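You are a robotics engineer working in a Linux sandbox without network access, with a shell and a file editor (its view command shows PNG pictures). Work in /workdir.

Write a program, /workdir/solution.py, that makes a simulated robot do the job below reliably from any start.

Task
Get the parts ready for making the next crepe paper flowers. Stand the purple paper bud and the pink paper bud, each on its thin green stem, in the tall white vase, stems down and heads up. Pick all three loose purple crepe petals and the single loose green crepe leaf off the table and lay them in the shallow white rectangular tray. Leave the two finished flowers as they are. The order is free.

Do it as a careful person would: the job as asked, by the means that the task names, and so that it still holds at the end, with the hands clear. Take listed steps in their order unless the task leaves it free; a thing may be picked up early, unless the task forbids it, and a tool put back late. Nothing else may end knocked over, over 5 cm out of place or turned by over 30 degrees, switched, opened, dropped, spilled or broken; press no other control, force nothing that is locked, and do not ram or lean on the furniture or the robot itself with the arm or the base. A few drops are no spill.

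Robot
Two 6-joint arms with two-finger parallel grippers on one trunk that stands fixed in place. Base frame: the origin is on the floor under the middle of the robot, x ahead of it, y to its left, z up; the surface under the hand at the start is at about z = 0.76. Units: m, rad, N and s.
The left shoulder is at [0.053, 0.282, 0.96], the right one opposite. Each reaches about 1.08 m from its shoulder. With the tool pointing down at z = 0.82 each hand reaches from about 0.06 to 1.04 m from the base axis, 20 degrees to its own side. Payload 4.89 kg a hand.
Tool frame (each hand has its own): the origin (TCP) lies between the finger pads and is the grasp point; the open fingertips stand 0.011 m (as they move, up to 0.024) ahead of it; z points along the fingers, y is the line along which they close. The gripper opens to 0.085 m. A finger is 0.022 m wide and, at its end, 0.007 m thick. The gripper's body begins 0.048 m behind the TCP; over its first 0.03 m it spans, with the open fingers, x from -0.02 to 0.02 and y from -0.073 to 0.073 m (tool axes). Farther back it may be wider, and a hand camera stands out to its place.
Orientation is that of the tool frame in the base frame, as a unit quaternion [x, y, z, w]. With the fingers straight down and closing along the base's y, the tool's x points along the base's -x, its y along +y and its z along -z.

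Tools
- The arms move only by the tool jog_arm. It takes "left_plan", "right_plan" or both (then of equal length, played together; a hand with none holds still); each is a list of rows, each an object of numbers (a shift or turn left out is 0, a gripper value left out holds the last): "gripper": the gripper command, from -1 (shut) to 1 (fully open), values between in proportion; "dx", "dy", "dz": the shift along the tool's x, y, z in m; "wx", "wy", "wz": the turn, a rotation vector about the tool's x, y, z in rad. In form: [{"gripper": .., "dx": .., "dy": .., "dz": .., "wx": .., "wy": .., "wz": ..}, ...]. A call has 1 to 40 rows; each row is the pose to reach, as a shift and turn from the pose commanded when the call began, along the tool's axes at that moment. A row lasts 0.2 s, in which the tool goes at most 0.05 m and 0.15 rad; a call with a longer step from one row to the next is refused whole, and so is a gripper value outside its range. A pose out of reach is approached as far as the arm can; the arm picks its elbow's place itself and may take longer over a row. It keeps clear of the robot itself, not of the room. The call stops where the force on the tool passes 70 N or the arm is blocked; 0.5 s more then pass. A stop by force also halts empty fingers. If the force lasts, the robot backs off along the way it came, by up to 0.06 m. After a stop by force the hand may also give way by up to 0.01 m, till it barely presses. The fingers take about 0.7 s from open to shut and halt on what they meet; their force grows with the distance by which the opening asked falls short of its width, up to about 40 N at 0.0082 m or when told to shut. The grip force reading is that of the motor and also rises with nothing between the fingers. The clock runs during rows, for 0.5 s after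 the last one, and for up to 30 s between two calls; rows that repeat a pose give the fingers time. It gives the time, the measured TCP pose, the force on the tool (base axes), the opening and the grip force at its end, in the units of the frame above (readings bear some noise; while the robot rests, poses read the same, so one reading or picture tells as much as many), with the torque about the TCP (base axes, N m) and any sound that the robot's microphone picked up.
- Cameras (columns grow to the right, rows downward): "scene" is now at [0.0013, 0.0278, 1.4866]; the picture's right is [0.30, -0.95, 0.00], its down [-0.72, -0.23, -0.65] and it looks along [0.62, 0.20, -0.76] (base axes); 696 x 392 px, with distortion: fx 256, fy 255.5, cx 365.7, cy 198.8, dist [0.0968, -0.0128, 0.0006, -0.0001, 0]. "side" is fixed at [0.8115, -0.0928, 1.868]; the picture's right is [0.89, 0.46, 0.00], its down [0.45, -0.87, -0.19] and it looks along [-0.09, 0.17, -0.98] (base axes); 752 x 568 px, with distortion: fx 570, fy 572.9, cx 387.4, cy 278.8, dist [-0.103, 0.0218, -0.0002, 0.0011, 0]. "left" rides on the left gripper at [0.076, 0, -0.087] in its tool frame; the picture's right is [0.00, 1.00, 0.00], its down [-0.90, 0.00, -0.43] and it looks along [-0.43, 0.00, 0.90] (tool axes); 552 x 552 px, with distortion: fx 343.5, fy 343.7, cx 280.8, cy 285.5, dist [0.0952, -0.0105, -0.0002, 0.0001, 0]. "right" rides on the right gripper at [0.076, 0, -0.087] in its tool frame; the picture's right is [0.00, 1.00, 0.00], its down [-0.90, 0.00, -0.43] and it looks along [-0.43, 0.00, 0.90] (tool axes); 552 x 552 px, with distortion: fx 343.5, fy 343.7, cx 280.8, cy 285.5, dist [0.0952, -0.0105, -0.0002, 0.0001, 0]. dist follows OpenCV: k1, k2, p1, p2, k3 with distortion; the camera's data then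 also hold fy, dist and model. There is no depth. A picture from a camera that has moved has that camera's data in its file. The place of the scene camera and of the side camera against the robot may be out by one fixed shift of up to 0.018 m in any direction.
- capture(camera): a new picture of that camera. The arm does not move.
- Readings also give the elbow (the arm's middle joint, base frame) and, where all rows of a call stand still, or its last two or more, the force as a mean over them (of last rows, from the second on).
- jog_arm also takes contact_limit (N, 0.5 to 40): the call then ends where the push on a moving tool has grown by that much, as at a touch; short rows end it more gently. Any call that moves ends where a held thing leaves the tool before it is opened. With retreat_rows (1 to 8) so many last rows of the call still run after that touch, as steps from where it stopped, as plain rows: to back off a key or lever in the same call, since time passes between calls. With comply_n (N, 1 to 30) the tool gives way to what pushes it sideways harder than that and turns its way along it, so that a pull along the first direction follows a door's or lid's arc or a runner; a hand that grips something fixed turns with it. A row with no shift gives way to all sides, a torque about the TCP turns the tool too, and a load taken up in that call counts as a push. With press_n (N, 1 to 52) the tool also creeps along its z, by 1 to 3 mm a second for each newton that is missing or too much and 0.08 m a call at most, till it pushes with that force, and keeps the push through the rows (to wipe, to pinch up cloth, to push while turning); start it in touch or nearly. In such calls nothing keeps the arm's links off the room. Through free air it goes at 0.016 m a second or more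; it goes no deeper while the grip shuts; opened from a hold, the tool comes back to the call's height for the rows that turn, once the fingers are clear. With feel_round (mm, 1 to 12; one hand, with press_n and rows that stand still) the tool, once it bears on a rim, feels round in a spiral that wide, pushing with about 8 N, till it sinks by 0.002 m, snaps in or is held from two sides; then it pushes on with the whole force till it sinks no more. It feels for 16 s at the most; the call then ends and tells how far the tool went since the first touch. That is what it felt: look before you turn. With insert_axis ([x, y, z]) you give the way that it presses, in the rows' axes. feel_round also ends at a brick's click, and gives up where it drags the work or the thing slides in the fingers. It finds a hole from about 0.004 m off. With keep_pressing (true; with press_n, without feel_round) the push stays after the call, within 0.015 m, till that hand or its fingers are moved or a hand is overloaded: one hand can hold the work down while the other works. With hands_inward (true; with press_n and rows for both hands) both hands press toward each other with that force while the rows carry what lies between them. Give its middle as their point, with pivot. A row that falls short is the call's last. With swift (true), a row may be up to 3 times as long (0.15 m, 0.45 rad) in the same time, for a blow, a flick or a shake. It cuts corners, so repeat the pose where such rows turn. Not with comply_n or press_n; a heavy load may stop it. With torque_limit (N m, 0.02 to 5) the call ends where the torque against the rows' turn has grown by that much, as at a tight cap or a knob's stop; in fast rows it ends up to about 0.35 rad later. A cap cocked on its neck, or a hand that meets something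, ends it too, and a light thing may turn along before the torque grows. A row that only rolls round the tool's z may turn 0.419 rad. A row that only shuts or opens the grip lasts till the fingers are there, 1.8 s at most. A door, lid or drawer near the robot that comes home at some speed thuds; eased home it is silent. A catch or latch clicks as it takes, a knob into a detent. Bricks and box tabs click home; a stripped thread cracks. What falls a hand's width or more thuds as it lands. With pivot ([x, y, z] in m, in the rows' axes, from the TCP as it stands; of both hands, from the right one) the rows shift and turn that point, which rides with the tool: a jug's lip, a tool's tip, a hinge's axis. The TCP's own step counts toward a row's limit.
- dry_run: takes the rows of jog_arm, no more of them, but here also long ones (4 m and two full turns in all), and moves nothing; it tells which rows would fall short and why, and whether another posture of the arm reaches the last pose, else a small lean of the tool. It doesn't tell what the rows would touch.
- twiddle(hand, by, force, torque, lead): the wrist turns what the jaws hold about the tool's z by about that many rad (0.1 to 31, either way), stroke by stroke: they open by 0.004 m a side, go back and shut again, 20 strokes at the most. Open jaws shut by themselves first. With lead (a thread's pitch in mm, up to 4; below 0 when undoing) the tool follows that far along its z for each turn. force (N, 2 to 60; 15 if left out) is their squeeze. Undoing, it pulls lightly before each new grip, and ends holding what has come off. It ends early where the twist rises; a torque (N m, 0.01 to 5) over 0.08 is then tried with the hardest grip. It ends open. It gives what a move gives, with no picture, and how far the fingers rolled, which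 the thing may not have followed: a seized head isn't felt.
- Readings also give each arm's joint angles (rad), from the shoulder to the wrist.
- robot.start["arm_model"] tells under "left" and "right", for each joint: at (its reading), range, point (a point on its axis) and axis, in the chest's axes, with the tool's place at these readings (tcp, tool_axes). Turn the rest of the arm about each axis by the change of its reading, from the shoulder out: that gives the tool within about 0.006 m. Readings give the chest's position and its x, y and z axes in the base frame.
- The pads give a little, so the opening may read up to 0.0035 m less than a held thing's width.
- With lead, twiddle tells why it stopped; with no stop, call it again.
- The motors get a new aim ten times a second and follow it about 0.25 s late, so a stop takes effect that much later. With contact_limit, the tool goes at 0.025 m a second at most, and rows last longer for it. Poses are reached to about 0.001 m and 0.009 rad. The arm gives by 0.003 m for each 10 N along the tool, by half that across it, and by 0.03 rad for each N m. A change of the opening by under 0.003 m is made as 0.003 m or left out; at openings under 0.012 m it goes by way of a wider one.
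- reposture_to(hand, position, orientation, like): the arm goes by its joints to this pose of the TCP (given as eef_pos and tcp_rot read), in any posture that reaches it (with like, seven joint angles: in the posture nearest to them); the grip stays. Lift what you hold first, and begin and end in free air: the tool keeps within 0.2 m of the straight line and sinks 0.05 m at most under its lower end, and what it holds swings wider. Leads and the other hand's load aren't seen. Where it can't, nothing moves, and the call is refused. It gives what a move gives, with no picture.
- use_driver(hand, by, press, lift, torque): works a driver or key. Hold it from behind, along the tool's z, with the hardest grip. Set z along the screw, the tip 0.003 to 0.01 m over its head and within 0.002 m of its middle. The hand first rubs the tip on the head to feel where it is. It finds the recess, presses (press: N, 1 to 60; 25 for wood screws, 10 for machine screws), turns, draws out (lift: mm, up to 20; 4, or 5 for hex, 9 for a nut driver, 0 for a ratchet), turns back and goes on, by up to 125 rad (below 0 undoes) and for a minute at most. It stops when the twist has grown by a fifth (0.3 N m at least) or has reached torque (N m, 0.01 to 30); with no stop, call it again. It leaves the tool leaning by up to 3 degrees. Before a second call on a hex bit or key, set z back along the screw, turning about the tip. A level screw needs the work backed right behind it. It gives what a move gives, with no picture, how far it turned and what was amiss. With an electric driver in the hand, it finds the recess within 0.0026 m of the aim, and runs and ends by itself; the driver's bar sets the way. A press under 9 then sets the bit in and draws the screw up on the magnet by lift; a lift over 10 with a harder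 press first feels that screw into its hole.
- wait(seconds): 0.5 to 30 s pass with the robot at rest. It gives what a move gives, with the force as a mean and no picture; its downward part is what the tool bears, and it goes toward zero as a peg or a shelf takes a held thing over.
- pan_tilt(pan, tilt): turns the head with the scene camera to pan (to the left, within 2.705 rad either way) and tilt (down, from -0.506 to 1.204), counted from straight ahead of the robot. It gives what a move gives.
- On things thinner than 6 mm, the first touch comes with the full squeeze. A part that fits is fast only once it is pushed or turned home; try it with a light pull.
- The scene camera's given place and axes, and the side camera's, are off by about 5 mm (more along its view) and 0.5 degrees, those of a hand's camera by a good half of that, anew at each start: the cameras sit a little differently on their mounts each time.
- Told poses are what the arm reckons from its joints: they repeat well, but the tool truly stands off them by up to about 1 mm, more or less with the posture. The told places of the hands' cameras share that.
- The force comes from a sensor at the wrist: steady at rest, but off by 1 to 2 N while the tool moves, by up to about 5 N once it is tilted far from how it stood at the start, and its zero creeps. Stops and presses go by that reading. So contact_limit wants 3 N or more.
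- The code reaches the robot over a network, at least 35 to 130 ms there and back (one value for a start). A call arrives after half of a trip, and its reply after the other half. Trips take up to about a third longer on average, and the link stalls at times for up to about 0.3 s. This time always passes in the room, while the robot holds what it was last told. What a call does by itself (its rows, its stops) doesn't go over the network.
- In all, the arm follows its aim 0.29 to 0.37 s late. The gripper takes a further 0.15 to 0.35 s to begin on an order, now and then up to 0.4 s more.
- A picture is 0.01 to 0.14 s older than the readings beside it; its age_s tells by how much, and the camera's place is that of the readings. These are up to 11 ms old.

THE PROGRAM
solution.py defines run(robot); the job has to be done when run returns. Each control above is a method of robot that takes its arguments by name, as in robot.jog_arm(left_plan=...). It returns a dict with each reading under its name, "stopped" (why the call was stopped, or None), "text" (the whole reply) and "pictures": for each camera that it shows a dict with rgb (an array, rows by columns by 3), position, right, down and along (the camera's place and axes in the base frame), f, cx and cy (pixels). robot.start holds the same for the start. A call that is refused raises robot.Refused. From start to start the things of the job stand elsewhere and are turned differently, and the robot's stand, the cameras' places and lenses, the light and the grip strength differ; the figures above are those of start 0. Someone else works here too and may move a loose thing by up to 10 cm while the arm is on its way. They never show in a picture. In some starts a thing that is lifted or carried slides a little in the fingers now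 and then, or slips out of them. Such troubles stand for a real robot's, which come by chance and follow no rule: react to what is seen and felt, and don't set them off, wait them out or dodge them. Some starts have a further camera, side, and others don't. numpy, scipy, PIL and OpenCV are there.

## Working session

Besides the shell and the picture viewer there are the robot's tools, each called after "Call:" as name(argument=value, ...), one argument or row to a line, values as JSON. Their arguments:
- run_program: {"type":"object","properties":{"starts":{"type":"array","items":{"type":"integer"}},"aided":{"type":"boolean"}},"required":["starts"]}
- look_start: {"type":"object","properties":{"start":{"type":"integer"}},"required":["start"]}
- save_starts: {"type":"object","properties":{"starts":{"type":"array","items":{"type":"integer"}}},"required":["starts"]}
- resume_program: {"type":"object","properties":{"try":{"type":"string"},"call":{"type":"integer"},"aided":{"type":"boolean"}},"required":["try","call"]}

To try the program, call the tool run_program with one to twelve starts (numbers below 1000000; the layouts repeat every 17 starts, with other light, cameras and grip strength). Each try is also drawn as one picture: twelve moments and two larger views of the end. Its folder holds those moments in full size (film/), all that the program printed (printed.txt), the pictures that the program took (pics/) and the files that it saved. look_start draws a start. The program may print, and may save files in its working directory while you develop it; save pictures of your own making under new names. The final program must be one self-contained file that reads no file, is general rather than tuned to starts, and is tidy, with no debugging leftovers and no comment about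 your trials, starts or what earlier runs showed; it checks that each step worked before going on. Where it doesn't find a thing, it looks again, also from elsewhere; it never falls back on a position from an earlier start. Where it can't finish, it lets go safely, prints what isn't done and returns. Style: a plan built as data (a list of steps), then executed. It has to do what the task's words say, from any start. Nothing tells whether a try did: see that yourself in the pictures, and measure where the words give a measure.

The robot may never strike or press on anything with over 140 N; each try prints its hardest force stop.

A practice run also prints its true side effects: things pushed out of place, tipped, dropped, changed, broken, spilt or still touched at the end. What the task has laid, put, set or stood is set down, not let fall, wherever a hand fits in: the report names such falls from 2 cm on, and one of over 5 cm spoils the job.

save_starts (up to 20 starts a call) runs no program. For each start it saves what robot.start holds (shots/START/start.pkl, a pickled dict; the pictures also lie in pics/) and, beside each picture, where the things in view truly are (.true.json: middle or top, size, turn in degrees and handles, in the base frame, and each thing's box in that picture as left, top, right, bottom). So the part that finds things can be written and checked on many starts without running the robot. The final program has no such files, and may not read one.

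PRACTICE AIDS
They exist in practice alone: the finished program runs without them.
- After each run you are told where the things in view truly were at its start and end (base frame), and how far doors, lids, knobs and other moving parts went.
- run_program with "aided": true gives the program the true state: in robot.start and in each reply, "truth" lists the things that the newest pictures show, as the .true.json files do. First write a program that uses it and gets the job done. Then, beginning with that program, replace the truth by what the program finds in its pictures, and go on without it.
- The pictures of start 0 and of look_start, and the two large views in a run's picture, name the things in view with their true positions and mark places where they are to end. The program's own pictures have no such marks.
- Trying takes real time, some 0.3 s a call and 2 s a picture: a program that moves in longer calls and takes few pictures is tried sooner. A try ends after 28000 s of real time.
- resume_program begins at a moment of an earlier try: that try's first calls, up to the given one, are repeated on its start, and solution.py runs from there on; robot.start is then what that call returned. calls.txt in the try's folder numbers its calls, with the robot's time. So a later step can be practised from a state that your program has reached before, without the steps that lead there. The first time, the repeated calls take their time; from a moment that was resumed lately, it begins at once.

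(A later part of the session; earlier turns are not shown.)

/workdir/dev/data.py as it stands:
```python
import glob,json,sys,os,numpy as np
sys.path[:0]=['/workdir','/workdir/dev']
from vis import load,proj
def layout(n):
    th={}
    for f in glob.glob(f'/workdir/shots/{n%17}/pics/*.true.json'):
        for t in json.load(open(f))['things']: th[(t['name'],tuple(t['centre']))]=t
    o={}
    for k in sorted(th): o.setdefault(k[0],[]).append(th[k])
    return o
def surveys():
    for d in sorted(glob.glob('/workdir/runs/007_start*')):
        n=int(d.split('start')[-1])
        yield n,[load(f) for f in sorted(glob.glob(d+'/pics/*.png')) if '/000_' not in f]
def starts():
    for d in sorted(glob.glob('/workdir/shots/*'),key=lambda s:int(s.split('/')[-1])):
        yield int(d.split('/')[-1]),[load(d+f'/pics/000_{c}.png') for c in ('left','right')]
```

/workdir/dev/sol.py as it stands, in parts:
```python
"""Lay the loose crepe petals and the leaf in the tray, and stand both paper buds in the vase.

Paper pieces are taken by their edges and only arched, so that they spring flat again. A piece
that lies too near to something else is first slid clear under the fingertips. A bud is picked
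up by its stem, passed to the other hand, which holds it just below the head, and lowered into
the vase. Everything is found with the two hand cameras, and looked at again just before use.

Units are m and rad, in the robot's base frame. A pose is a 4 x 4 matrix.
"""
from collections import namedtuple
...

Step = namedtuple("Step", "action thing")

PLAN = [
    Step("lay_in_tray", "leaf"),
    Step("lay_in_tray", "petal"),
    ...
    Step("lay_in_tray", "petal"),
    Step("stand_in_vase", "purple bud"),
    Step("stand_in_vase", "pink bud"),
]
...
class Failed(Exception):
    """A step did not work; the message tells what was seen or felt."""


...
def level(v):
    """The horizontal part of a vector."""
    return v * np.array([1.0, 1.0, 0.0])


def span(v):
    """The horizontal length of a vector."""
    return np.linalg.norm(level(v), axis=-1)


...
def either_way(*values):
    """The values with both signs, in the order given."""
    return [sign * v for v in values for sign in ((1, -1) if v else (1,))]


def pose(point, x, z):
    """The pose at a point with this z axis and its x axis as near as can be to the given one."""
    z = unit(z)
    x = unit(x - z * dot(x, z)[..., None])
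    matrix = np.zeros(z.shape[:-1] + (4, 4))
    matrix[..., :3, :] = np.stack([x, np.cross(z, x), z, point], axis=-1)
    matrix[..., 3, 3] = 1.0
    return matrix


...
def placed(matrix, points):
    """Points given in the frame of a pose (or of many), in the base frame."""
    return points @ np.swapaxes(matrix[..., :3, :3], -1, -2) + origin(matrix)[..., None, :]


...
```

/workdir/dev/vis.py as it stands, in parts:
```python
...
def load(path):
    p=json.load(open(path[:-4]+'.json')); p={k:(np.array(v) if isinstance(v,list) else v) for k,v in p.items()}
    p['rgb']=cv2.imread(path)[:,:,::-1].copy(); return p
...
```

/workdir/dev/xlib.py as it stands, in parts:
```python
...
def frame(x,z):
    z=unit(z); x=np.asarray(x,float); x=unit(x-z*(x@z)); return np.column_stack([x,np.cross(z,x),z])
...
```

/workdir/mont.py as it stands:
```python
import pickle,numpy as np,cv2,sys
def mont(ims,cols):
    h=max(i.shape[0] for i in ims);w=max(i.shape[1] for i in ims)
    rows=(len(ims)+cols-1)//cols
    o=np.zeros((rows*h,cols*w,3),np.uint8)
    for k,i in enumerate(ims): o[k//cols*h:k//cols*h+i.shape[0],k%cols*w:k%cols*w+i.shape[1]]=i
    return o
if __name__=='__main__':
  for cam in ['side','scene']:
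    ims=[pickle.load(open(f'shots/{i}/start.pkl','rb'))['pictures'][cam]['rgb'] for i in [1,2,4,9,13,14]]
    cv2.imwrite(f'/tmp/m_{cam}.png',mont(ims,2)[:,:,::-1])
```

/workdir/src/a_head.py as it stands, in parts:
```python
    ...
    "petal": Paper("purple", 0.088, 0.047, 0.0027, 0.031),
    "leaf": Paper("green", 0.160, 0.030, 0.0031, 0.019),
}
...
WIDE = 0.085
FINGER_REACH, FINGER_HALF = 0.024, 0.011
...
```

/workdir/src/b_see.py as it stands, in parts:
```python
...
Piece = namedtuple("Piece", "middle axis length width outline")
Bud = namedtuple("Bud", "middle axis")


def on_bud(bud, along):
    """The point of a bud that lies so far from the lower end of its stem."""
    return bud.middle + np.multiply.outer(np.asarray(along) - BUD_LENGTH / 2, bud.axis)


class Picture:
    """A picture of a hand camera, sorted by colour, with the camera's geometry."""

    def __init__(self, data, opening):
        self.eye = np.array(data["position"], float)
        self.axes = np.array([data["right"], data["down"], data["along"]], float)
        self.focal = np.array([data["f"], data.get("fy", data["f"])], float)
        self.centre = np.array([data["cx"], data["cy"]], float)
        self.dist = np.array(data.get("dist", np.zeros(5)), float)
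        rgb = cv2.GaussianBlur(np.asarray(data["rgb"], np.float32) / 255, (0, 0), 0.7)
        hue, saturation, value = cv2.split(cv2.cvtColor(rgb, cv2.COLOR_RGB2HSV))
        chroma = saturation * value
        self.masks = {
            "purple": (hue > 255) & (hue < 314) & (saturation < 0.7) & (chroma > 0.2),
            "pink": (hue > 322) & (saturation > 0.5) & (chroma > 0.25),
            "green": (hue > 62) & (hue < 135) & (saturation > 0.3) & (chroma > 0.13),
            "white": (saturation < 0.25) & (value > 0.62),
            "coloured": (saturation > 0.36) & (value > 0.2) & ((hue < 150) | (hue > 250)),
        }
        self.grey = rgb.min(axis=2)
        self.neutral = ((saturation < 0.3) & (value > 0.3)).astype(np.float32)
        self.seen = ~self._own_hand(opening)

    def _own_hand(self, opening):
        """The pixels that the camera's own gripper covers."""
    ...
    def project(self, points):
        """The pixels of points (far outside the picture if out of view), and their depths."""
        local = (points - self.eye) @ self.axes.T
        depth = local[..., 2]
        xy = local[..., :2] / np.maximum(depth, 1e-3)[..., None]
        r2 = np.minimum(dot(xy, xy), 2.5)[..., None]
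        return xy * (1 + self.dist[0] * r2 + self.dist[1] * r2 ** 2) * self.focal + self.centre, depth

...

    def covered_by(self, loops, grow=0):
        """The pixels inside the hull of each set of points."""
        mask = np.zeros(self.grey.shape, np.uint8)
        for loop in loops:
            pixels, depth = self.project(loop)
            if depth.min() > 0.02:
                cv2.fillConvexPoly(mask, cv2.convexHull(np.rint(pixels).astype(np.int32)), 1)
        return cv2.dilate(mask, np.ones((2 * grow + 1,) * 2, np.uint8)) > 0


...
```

```bash
cd /workdir && cat >> src/a_head.py <<'E'
def finger_reach(opening):
    """How far the fingertips stand ahead of the grasp point."""
    return FINGER_REACH - 0.013 * (opening / WIDE) ** 3


E
sed -i 's/"leaf": Paper("green", 0.160, 0.030, 0.0031, 0.019)/"leaf": Paper("green", 0.160, 0.037, 0.0040, 0.021)/' src/a_head.py
cat src/a_head.py src/b_see.py > dev/sol.py; ls runs/005_start0/pics | grep png | tr '\n' ' '; grep -n "gap" runs/005_start0/printed.txt | cut -c1-120 | head -50
```

```text
000_left.png 000_right.png 000_scene.png 000_side.png 008_left.png 013_left.png 018_left.png 023_left.png 028_left.png 033_left.png 035_side.png 036_side.png 043_right.png 048_right.png 053_right.png 059_right.png 064_right.png 069_right.png 072_side.png 073_side.png 1:go t 2.0 p [0.4995, -0.3497, 1.15] F [-0.3, 1.5, -0.2] gap 0.0853 gf 0.0 stop None []
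2:go t 4.7 p [0.7157, 0.0317, 0.9093] F [0.0, -0.5, 0.4] gap 0.0853 gf 0.1 stop None []
4: t 6.1 p [0.718, 0.0325, 0.8005] F [-0.3, -0.3, -0.1] gap 0.0624 gf 0.0 stop None []
5:go t 8.4 p [0.7184, 0.0323, 0.7784] F [0.1, 0.0, 0.6] gap 0.0624 gf 0.5 stop stopped in row 8 (left hand): the force o
6:shut t 11.4 p [0.7178, 0.0321, 0.7829] F [-0.1, 0.2, 4.5] gap 0.0356 gf 0.6 stop None []
7:go t 13.7 p [0.7172, 0.0323, 0.9085] F [-0.3, -0.3, -0.3] gap 0.0356 gf 0.0 stop None []
8:go t 15.1 p [0.7176, 0.1316, 0.91] F [0.1, 0.1, -0.3] gap 0.0356 gf 0.0 stop None []
9:go t 16.4 p [0.7166, 0.0326, 0.9086] F [-0.3, 0.5, 0.0] gap 0.0356 gf 0.1 stop None []
10:go t 18.6 p [0.7172, 0.0316, 0.7906] F [-0.6, 0.3, 0.3] gap 0.0356 gf 0.0 stop None []
11: t 20.1 p [0.7172, 0.0317, 0.7903] F [0.3, -0.1, 0.4] gap 0.062 gf 0.1 stop None []
12:go t 21.5 p [0.7168, 0.0326, 0.8801] F [0.1, -0.5, -0.2] gap 0.062 gf 0.0 stop None []
14: t 23.4 p [0.8136, 0.1557, 0.8] F [-0.5, 0.1, 0.2] gap 0.062 gf 0.1 stop None []
15:go t 25.7 p [0.8126, 0.1555, 0.7783] F [0.4, 0.8, 1.1] gap 0.0624 gf 0.0 stop stopped in row 8 (left hand): the force
16:shut t 42.7 p [0.8128, 0.1555, 0.7837] F [0.1, 0.1, 2.6] gap 0.0252 gf 0.0 stop None []
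17:go t 45.0 p [0.8134, 0.1557, 0.9082] F [0.2, -0.4, -0.1] gap 0.0256 gf 0.0 stop None []
18:go t 46.4 p [0.8135, 0.2563, 0.9106] F [-0.1, -0.8, 0.1] gap 0.0256 gf 0.0 stop None []
19:go t 47.8 p [0.8134, 0.156, 0.9091] F [0.0, -0.1, -0.2] gap 0.0256 gf 0.2 stop None []
20:go t 49.9 p [0.8127, 0.1554, 0.7903] F [0.3, -0.5, 0.4] gap 0.0256 gf 0.0 stop None []
21: t 52.3 p [0.8125, 0.1554, 0.7904] F [-0.2, -0.5, 0.7] gap 0.0624 gf 0.0 stop None []
22:go t 53.6 p [0.8133, 0.156, 0.8798] F [-0.2, -0.3, 0.3] gap 0.0624 gf 0.0 stop None []
23:go t 57.0 p [0.4983, 0.3502, 1.1485] F [0.0, -0.3, 0.3] gap 0.0624 gf 0.0 stop None []
26:go t 59.6 p [0.6494, -0.2493, 0.9095] F [0.0, 0.1, 1.0] gap 0.0853 gf 0.2 stop None []
28: t 61.0 p [0.6502, -0.2505, 0.8001] F [0.0, 0.7, 1.2] gap 0.0461 gf 0.1 stop None []
29:go t 63.1 p [0.6503, -0.2503, 0.7817] F [0.2, 0.0, 2.2] gap 0.0461 gf 0.1 stop stopped in row 7 (right hand): the for
30:shut t 70.5 p [0.6506, -0.2504, 0.7843] F [0.0, -0.1, 3.7] gap 0.02 gf 0.9 stop None []
31:go t 72.8 p [0.6493, -0.2499, 0.9093] F [1.0, 1.0, 0.8] gap 0.02 gf 0.2 stop None []
32:go t 74.4 p [0.65, -0.1497, 0.91] F [-0.2, 0.4, 0.5] gap 0.02 gf 0.2 stop None []
33:go t 75.7 p [0.6507, -0.2503, 0.9099] F [0.3, 0.3, 0.8] gap 0.02 gf 0.3 stop None []
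34:go t 77.9 p [0.6493, -0.2503, 0.79] F [-0.2, 0.6, 0.9] gap 0.02 gf 0.6 stop None []
35: t 79.7 p [0.6493, -0.2505, 0.7899] F [-0.2, 0.7, 0.8] gap 0.0463 gf 0.2 stop None []
36:go t 81.0 p [0.6502, -0.2502, 0.8799] F [-0.1, 0.9, 0.9] gap 0.0463 gf 0.0 stop None []
37:go t 84.2 p [0.8873, -0.2146, 0.911] F [-0.3, 0.6, 0.8] gap 0.0463 gf 0.1 stop None []
39: t 85.5 p [0.8885, -0.2142, 0.8071] F [-2.3, -1.5, 13.8] gap 0.0648 gf 3.1 stop None []
40:go t 86.7 p [0.8893, -0.2141, 0.8074] F [-1.4, 0.8, 4.2] gap 0.0644 gf 0.4 stop stopped in row 3 (right hand): the fo
41:shut t 89.7 p [0.8898, -0.2137, 0.8084] F [-0.4, 0.7, 0.8] gap 0.016 gf 0.0 stop None []
42:go t 91.8 p [0.886, -0.2144, 0.9102] F [0.2, -0.5, -0.3] gap 0.016 gf 0.1 stop None []
43:go t 93.2 p [0.8869, -0.1141, 0.9102] F [-0.7, 0.0, 0.3] gap 0.016 gf 0.1 stop None []
44:go t 95.5 p [0.8876, -0.213, 0.9107] F [-0.1, 1.0, 1.2] gap 0.016 gf 0.2 stop None []
45:go t 98.7 p [0.8862, -0.2148, 0.7898] F [-0.1, 0.5, 1.0] gap 0.016 gf 0.1 stop None []
46: t 100.9 p [0.8862, -0.2148, 0.7897] F [0.2, 0.5, 0.0] gap 0.062 gf 0.0 stop None []
47:go t 102.4 p [0.8872, -0.2145, 0.8806] F [-0.3, 0.4, 0.5] gap 0.062 gf 0.0 stop None []
48:go t 106.1 p [0.5008, -0.4511, 1.1503] F [0.2, 1.2, 0.2] gap 0.062 gf 0.0 stop None []
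```

```bash
cd /workdir && cat > dev/t_hand.py <<'E'
import sys; sys.path[:0]=['/workdir','/workdir/dev']
from data import *; import sol as S, cv2
from mont import mont
L=[('runs/005_start0/pics/008_left.png',.0356),('runs/005_start0/pics/013_left.png',.0356),('runs/005_start0/pics/018_left.png',.062),('runs/005_start0/pics/028_left.png',.0256),('runs/005_start0/pics/043_right.png',.02),('runs/005_start0/pics/048_right.png',.02),('runs/005_start0/pics/053_right.png',.046),('runs/007_start34/pics/008_left.png',.085),('runs/006_start0/pics/022_left.png',.0048)]
ims=[]
for f,w in L:
    d=load(f); p=S.Picture(d,w); im=d['rgb'][:,:,::-1].copy()
    c,_=cv2.findContours((~p.seen).astype(np.uint8),cv2.RETR_LIST,cv2.CHAIN_APPROX_NONE); cv2.drawContours(im,c,-1,(0,255,255),1)
    ims.append(cv2.resize(im,None,fx=.8,fy=.8,interpolation=cv2.INTER_AREA))
cv2.imwrite('/tmp/m.png',mont(ims,3))
E
python3 dev/t_hand.py; python3 dev/t_see.py
```

```text
34 vase [-2.  1.] 0.71 tray [-2.  1.] -0.4 0.66 petal [2 3 3] fp0 e9 88x46 leaf [1] fp0 e5 160x40 pur 2/-0.5,3/-0.0,6/0.5 pin 2/-0.4,4/-0.5,5/-2.7 t 0.6 0.7 1.1
35 vase [ 3. -1.] 0.83 tray [3. 3.] 0.0 0.70 petal [2 2 2] fp0 e5 88x47 leaf [1] fp0 e2 161x38 pur 4/-1.9,5/0.3,3/-0.5 pin 3/0.1,5/-0.0,3/-0.5 t 0.6 0.6 1.1
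36 vase [-1.  3.] 0.76 tray [5. 1.] 0.6 0.57 petal [2 2 2] fp0 e6 87x46 leaf [1] fp0 e4 161x39 pur 6/0.1,5/-0.3 pin 6/0.1,5/-0.2 t 0.5 0.6 1.1
37 vase [-3. -2.] 0.89 tray [-3. -3.] -0.9 0.88 petal [2 3 3] fp0 e9 87x46 leaf [1] fp0 e6 159x40 pur 4/0.1 pin 3/-0.1,4/-0.4 t 0.5 0.6 1.0
38 vase [0. 0.] 0.84 tray [ 0. -2.] -0.1 0.85 petal [2 3 2] fp0 e9 86x45 leaf [1] fp0 e5 159x38 pur 3/-0.3,2/-0.1 pin 3/-0.2,2/-0.5,3/-3.9 t 0.5 0.7 1.0
39 vase [-7.  6.] 0.53 tray [1. 1.] -0.4 0.77 petal [2 2 3] fp0 e12 88x45 leaf [1] fp0 e11 160x40 pur 4/-0.2,3/-0.0 pin 5/0.2,3/0.0 t 0.5 0.6 1.1
43 vase [-6. -5.] 0.63 tray [-3. -3.] 0.1 0.73 petal [2 2 2] fp0 e12 86x45 leaf [1] fp0 e6 159x38 pur 4/0.2,10/-0.2,6/0.1,7/0.2 pin 11/0.2,5/0.3,7/0.0 t 0.8 0.8 1.1
44 vase [2. 3.] 0.91 tray [0. 2.] -0.0 0.89 petal [2 3 3] fp0 e5 88x47 leaf [1] fp0 e2 160x39 pur 4/0.2,4/0.2 pin 4/-0.1,3/0.1,1/-0.2 t 0.4 0.7 1.0
46 vase [ 0. -1.] 0.81 tray [ 0. -1.] 0.6 0.87 petal [2 3 2] fp0 e5 89x47 leaf [1] fp0 e4 162x38 pur 2/-0.2,1/-0.4 pin 2/-0.1,2/-0.5 t 0.5 0.6 1.3
47 vase [0. 0.] 0.88 tray [0. 0.] 0.4 0.91 petal [2 2 2] fp0 e3 88x46 leaf [1] fp0 e2 159x38 pur 12/0.3,0/0.0,1/-0.1 pin 378/252.2,1/-0.2,2/0.1 t 0.6 0.6 1.0
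48 vase [-1.  1.] 0.82 tray [-3.  0.] 0.4 0.91 petal [2 3 3] fp0 e10 88x46 leaf [1] fp0 e6 161x40 pur 4/-0.4,2/-0.8 pin 2/-0.1,3/-0.6 t 0.4 0.6 0.8
49 vase [ 0. -4.] 0.69 tray [ 1. -2.] -0.2 0.86 petal [2 2 2] fp0 e5 88x46 leaf [1] fp0 e2 162x39 pur 1/0.1 pin 5/0.1,3/-0.4 t 0.5 0.6 1.1
```

View /tmp/m.png

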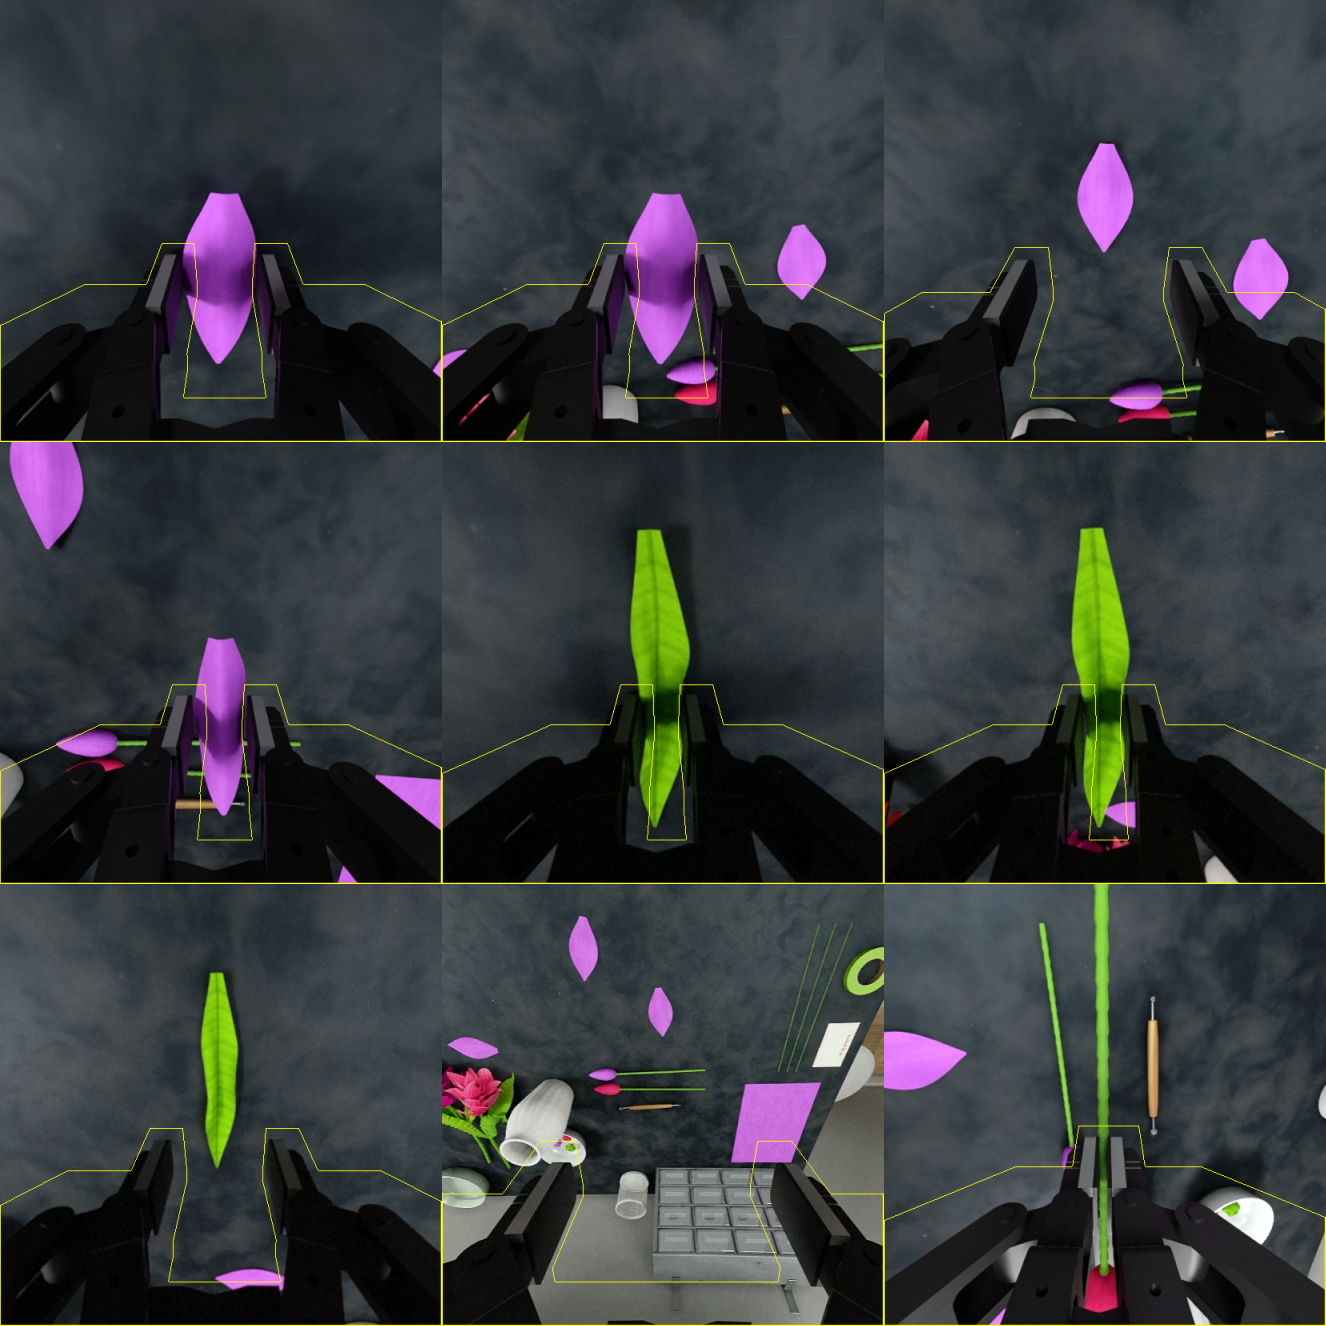

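```bash
cd /workdir && cat > src/a_head.py <<'E'
"""Lay the loose crepe petals and the leaf in the tray, and stand both paper buds in the vase.

Paper pieces are taken by their edges and only arched, so that they spring flat again. A piece
that lies too near to something else is first slid clear under the fingertips. A bud is picked
up by its stem, passed to the other hand, which holds it just below the head, and lowered into
the vase. Everything is found with the two hand cameras, and looked at again just before use.

Units are m and rad, in the robot's base frame. A pose is a 4 x 4 matrix.
"""
from collections import Counter, namedtuple
from itertools import product

import cv2
import numpy as np
from scipy.ndimage import map_coordinates
from scipy.spatial.distance import cdist
from scipy.spatial.transform import Rotation

Step = namedtuple("Step", "action thing")

PLAN = [
    Step("lay_in_tray", "leaf"),
    Step("lay_in_tray", "petal"),
    Step("lay_in_tray", "petal"),
    Step("lay_in_tray", "petal"),
    Step("stand_in_vase", "purple bud"),
    Step("stand_in_vase", "pink bud"),
]
TRIES_PER_STEP, ROUNDS, LOOKS = 4, 3, 5

# The table and the things on it. Heights count from the table top.
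TABLE = 0.76
FLAT_HEIGHT, CLUTTER_HEIGHT = 0.022, 0.08
SHELF_FRONT, SHELF_BOTTOM = 0.92, 1.32
VASE_HEIGHTS = np.array([0.0, 0.02, 0.06, 0.10, 0.12, 0.14, 0.16, 0.175, 0.19])
VASE_RADII = np.array([0.035, 0.039, 0.043, 0.047, 0.0465, 0.041, 0.034, 0.030, 0.031])
VASE_MOUTH, VASE_FLOOR, VASE_HEIGHT = 0.026, 0.007, 0.19
TRAY_HALF = np.array([0.085, 0.0625])
TRAY_FLOOR, TRAY_HEIGHT = 0.004, 0.022
STEM_LENGTH, HEAD_MIDDLE, BUD_LENGTH = 0.19, 0.2155, 0.247
STEM_RADIUS, HEAD_RADIUS = 0.0022, 0.0125
MOVED_AT_MOST = 0.12

# A paper piece: its colour and size, the jaw opening that arches it without a crease, and its
# places in the tray: each a shift along the tray, and the turns against the tray that fit there.
Paper = namedtuple("Paper", "colour length width area arch shifts turns")
PAPERS = {
    "petal": Paper("purple", 0.088, 0.047, 0.0027, 0.031, (-0.034, 0.034, 0.0), (1.57, 1.3, 1.84, 1.0, 2.14)),
    "leaf": Paper("green", 0.160, 0.038, 0.0040, 0.022, (0.0,), (0.56, -0.56)),
}
BUDS = {"purple bud": "purple", "pink bud": "pink"}

# The hands.
HANDS = ("left", "right")
OTHER = {"left": "right", "right": "left"}
SIDE = {"left": 1, "right": -1}
WIDE, AROUND_STEM, OFF_STEM, FINGERS_TOGETHER = 0.085, 0.018, 0.014, 0.014
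FINGER_REACH, FINGER_HALF, FINGER_THICKNESS = 0.024, 0.011, 0.007
CAMERA_IN_TOOL = np.array([0.076, 0.0, -0.087])
APPROACH = 0.105
LIGHT_TOUCH = 3

# The spots on the table that the hands look at to find things, the last ones only if need be.
SURVEY = [("left", 0.50, 0.2), ("right", 0.50, -0.3), ("left", 0.85, 0.15), ("right", 0.85, -0.3)]
SEARCH = [("left", 0.72, -0.05), ("left", 0.95, -0.05), ("left", 0.70, 0.42),
          ("right", 0.42, -0.05), ("right", 0.92, -0.1), ("right", 0.65, -0.55)]

UP = np.array([0.0, 0.0, 1.0])


class Failed(Exception):
    """A step did not work; the message tells what was seen or felt."""


# ---------------------------------------------------------------- geometry

def norm(v):
    return np.linalg.norm(v, axis=-1)


def unit(v):
    v = np.asarray(v, float)
    return v / np.maximum(norm(v), 1e-9)[..., None]


def dot(a, b):
    return np.sum(a * b, axis=-1)


def level(v):
    """The horizontal part of a vector."""
    return v * np.array([1.0, 1.0, 0.0])


def span(v):
    """The horizontal length of a vector."""
    return norm(level(v))


def heading(angle):
    return np.stack([np.cos(angle), np.sin(angle), np.zeros_like(angle)], axis=-1)


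def bearing(v):
    return np.arctan2(v[..., 1], v[..., 0])


def compass(count):
    """So many bearings, evenly all round."""
    return np.arange(count) * 2 * np.pi / count


def at_height(point, z):
    return level(point) + z * UP


def turned(v, axis, angle):
    return Rotation.from_rotvec(unit(axis) * angle).apply(v)


def either_way(*values):
    """The values with both signs, in the order given."""
    return [sign * v for v in values for sign in ((1, -1) if v else (1,))]


def grid(*axes):
    return np.stack(np.meshgrid(*axes, indexing="ij"), axis=-1).reshape(-1, len(axes))


def steps(reach, step):
    count = int(round(reach / step))
    return np.arange(-count, count + 1) * step


def pose(point, x, z):
    """The pose at a point with this z axis and its x axis as near as can be to the given one."""
    point, x, z = np.broadcast_arrays(point, x, unit(z))
    x = unit(x - z * dot(x, z)[..., None])
    matrix = np.zeros(z.shape[:-1] + (4, 4))
    matrix[..., :3, :] = np.stack([x, np.cross(z, x), z, point], axis=-1)
    matrix[..., 3, 3] = 1.0
    return matrix


def origin(matrix):
    return matrix[..., :3, 3]


def shifted(matrix, shift):
    moved = matrix.copy()
    moved[..., :3, 3] += shift
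    return moved


def backed_off(matrix, distance):
    """A tool pose, drawn back along the fingers."""
    return shifted(matrix, -distance * matrix[..., :3, 2])


def placed(matrix, points):
    """Points given in the frame of a pose (or of many), in the base frame."""
    return points @ np.swapaxes(matrix[..., :3, :3], -1, -2) + origin(matrix)[..., None, :]


def between(start, goal, pace, via=(), long_way=False):
    """Poses that lead from one pose to another, in steps that fit the rows of a move."""
    corners = np.array([origin(start), *via, origin(goal)])
    lengths = np.concatenate([[0.0], np.cumsum(norm(np.diff(corners, axis=0)))])
    change = start[:3, :3].T @ goal[:3, :3]
    swing = unit(np.cross(UP, change[:, 2])) * np.arccos(np.clip(change[2, 2], -1, 1))
    roll = bearing(Rotation.from_rotvec(-swing).apply(change[:, 0]))
    roll -= long_way * np.sign(roll) * 2 * np.pi
    count = int(max(lengths[-1] / pace, np.hypot(norm(swing), roll) / 0.13)) + 1
    parts = np.arange(1, count + 1) / count
    turns = Rotation.from_rotvec(np.outer(parts, swing)) * Rotation.from_rotvec(np.outer(parts * roll, UP))
    axes = start[:3, :3] @ turns.as_matrix()
    points = np.stack([np.interp(parts * lengths[-1], lengths, c) for c in corners.T], axis=-1)
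    return pose(points, axes[..., 0], axes[..., 2])


def balls(points, radius):
    """Points with a radius added as their fourth number."""
    return np.concatenate([points, np.broadcast_to(radius, points.shape[:-1])[..., None]], axis=-1)


def cheapest(costs, room, need):
    """The index of the cheapest choice that has the room it needs; spare room counts as a gain."""
    costs = np.where(room >= need, costs - 60 * np.minimum(room, need + 0.012), np.inf)
    return int(np.argmin(costs)) if np.isfinite(costs).any() else None


def finger_reach(opening):
    """How far the fingertips stand ahead of the grasp point."""
    return FINGER_REACH - 0.013 * (opening / WIDE) ** 3


E
python3 - <<'E'
import re
s=open('/workdir/src/b_see.py').read()
s=s.replace('''Bud = namedtuple("Bud", "middle axis")


def on_bud(bud, along):
    """The point of a bud that lies so far from the lower end of its stem."""
    return bud.middle + np.multiply.outer(np.asarray(along) - BUD_LENGTH / 2, bud.axis)
''','''Bud = namedtuple("Bud", "end axis")


def on_bud(bud, along):
    """The point of a bud that lies so far from the free end of its stem."""
    return bud.end + np.multiply.outer(along, bud.axis)


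def bud_in(matrix, bud):
    """A bud given in the frame of a pose, in the base frame."""
    return Bud(placed(matrix, bud.end)[0], matrix[:3, :3] @ bud.axis)
''')
s=s.replace('def __init__(self, data, opening):','def __init__(self, data, opening, in_the_way):')
s=s.replace('''        self.seen = ~self._own_hand(opening)
''','''        self.seen = ~self._own_hand(opening)
        self.clear = self.seen & ~self.behind(in_the_way)
''')
s=s.replace('''    def covered_by(self, loops, grow=0):''','''    def behind(self, spheres):
        """The pixels that balls cover."""
        mask = np.zeros(self.grey.shape, np.uint8)
        for pixel, depth, radius in zip(*self.project(spheres[:, :3]), spheres[:, 3]):
            if depth > 1.2 * radius:
                size = 1.2 * radius / depth * self.focal[0] + 2
                cv2.circle(mask, (int(pixel[0]), int(pixel[1])), int(size), 1, -1)
        return mask > 0

    def covered_by(self, loops, grow=0):''')
open('/workdir/src/b_see.py','w').write(s)
E
python3 - <<'E'
import sys; sys.path[:0]=['/workdir','/workdir/dev']
from data import *; import cv2
from mont import mont
ims=[]
for n,ps in surveys():
    for p in ps[:1]+ps[3:]:
        rgb=cv2.GaussianBlur(p['rgb'].astype(np.float32)/255,(0,0),.7); h,s,v=cv2.split(cv2.cvtColor(rgb,cv2.COLOR_RGB2HSV))
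        col=(s>0.36)&(v>0.2)&((h<150)|(h>250)); lit=v>0.5
        im=p['rgb'][:,:,::-1].copy()//2; im[lit]=(255,255,255); im[col]=(0,0,255)
        ims.append(cv2.resize(im,None,fx=.45,fy=.45,interpolation=cv2.INTER_AREA))
cv2.imwrite('/tmp/m.png',mont(ims,6))
E
```

```text
(no output)
```

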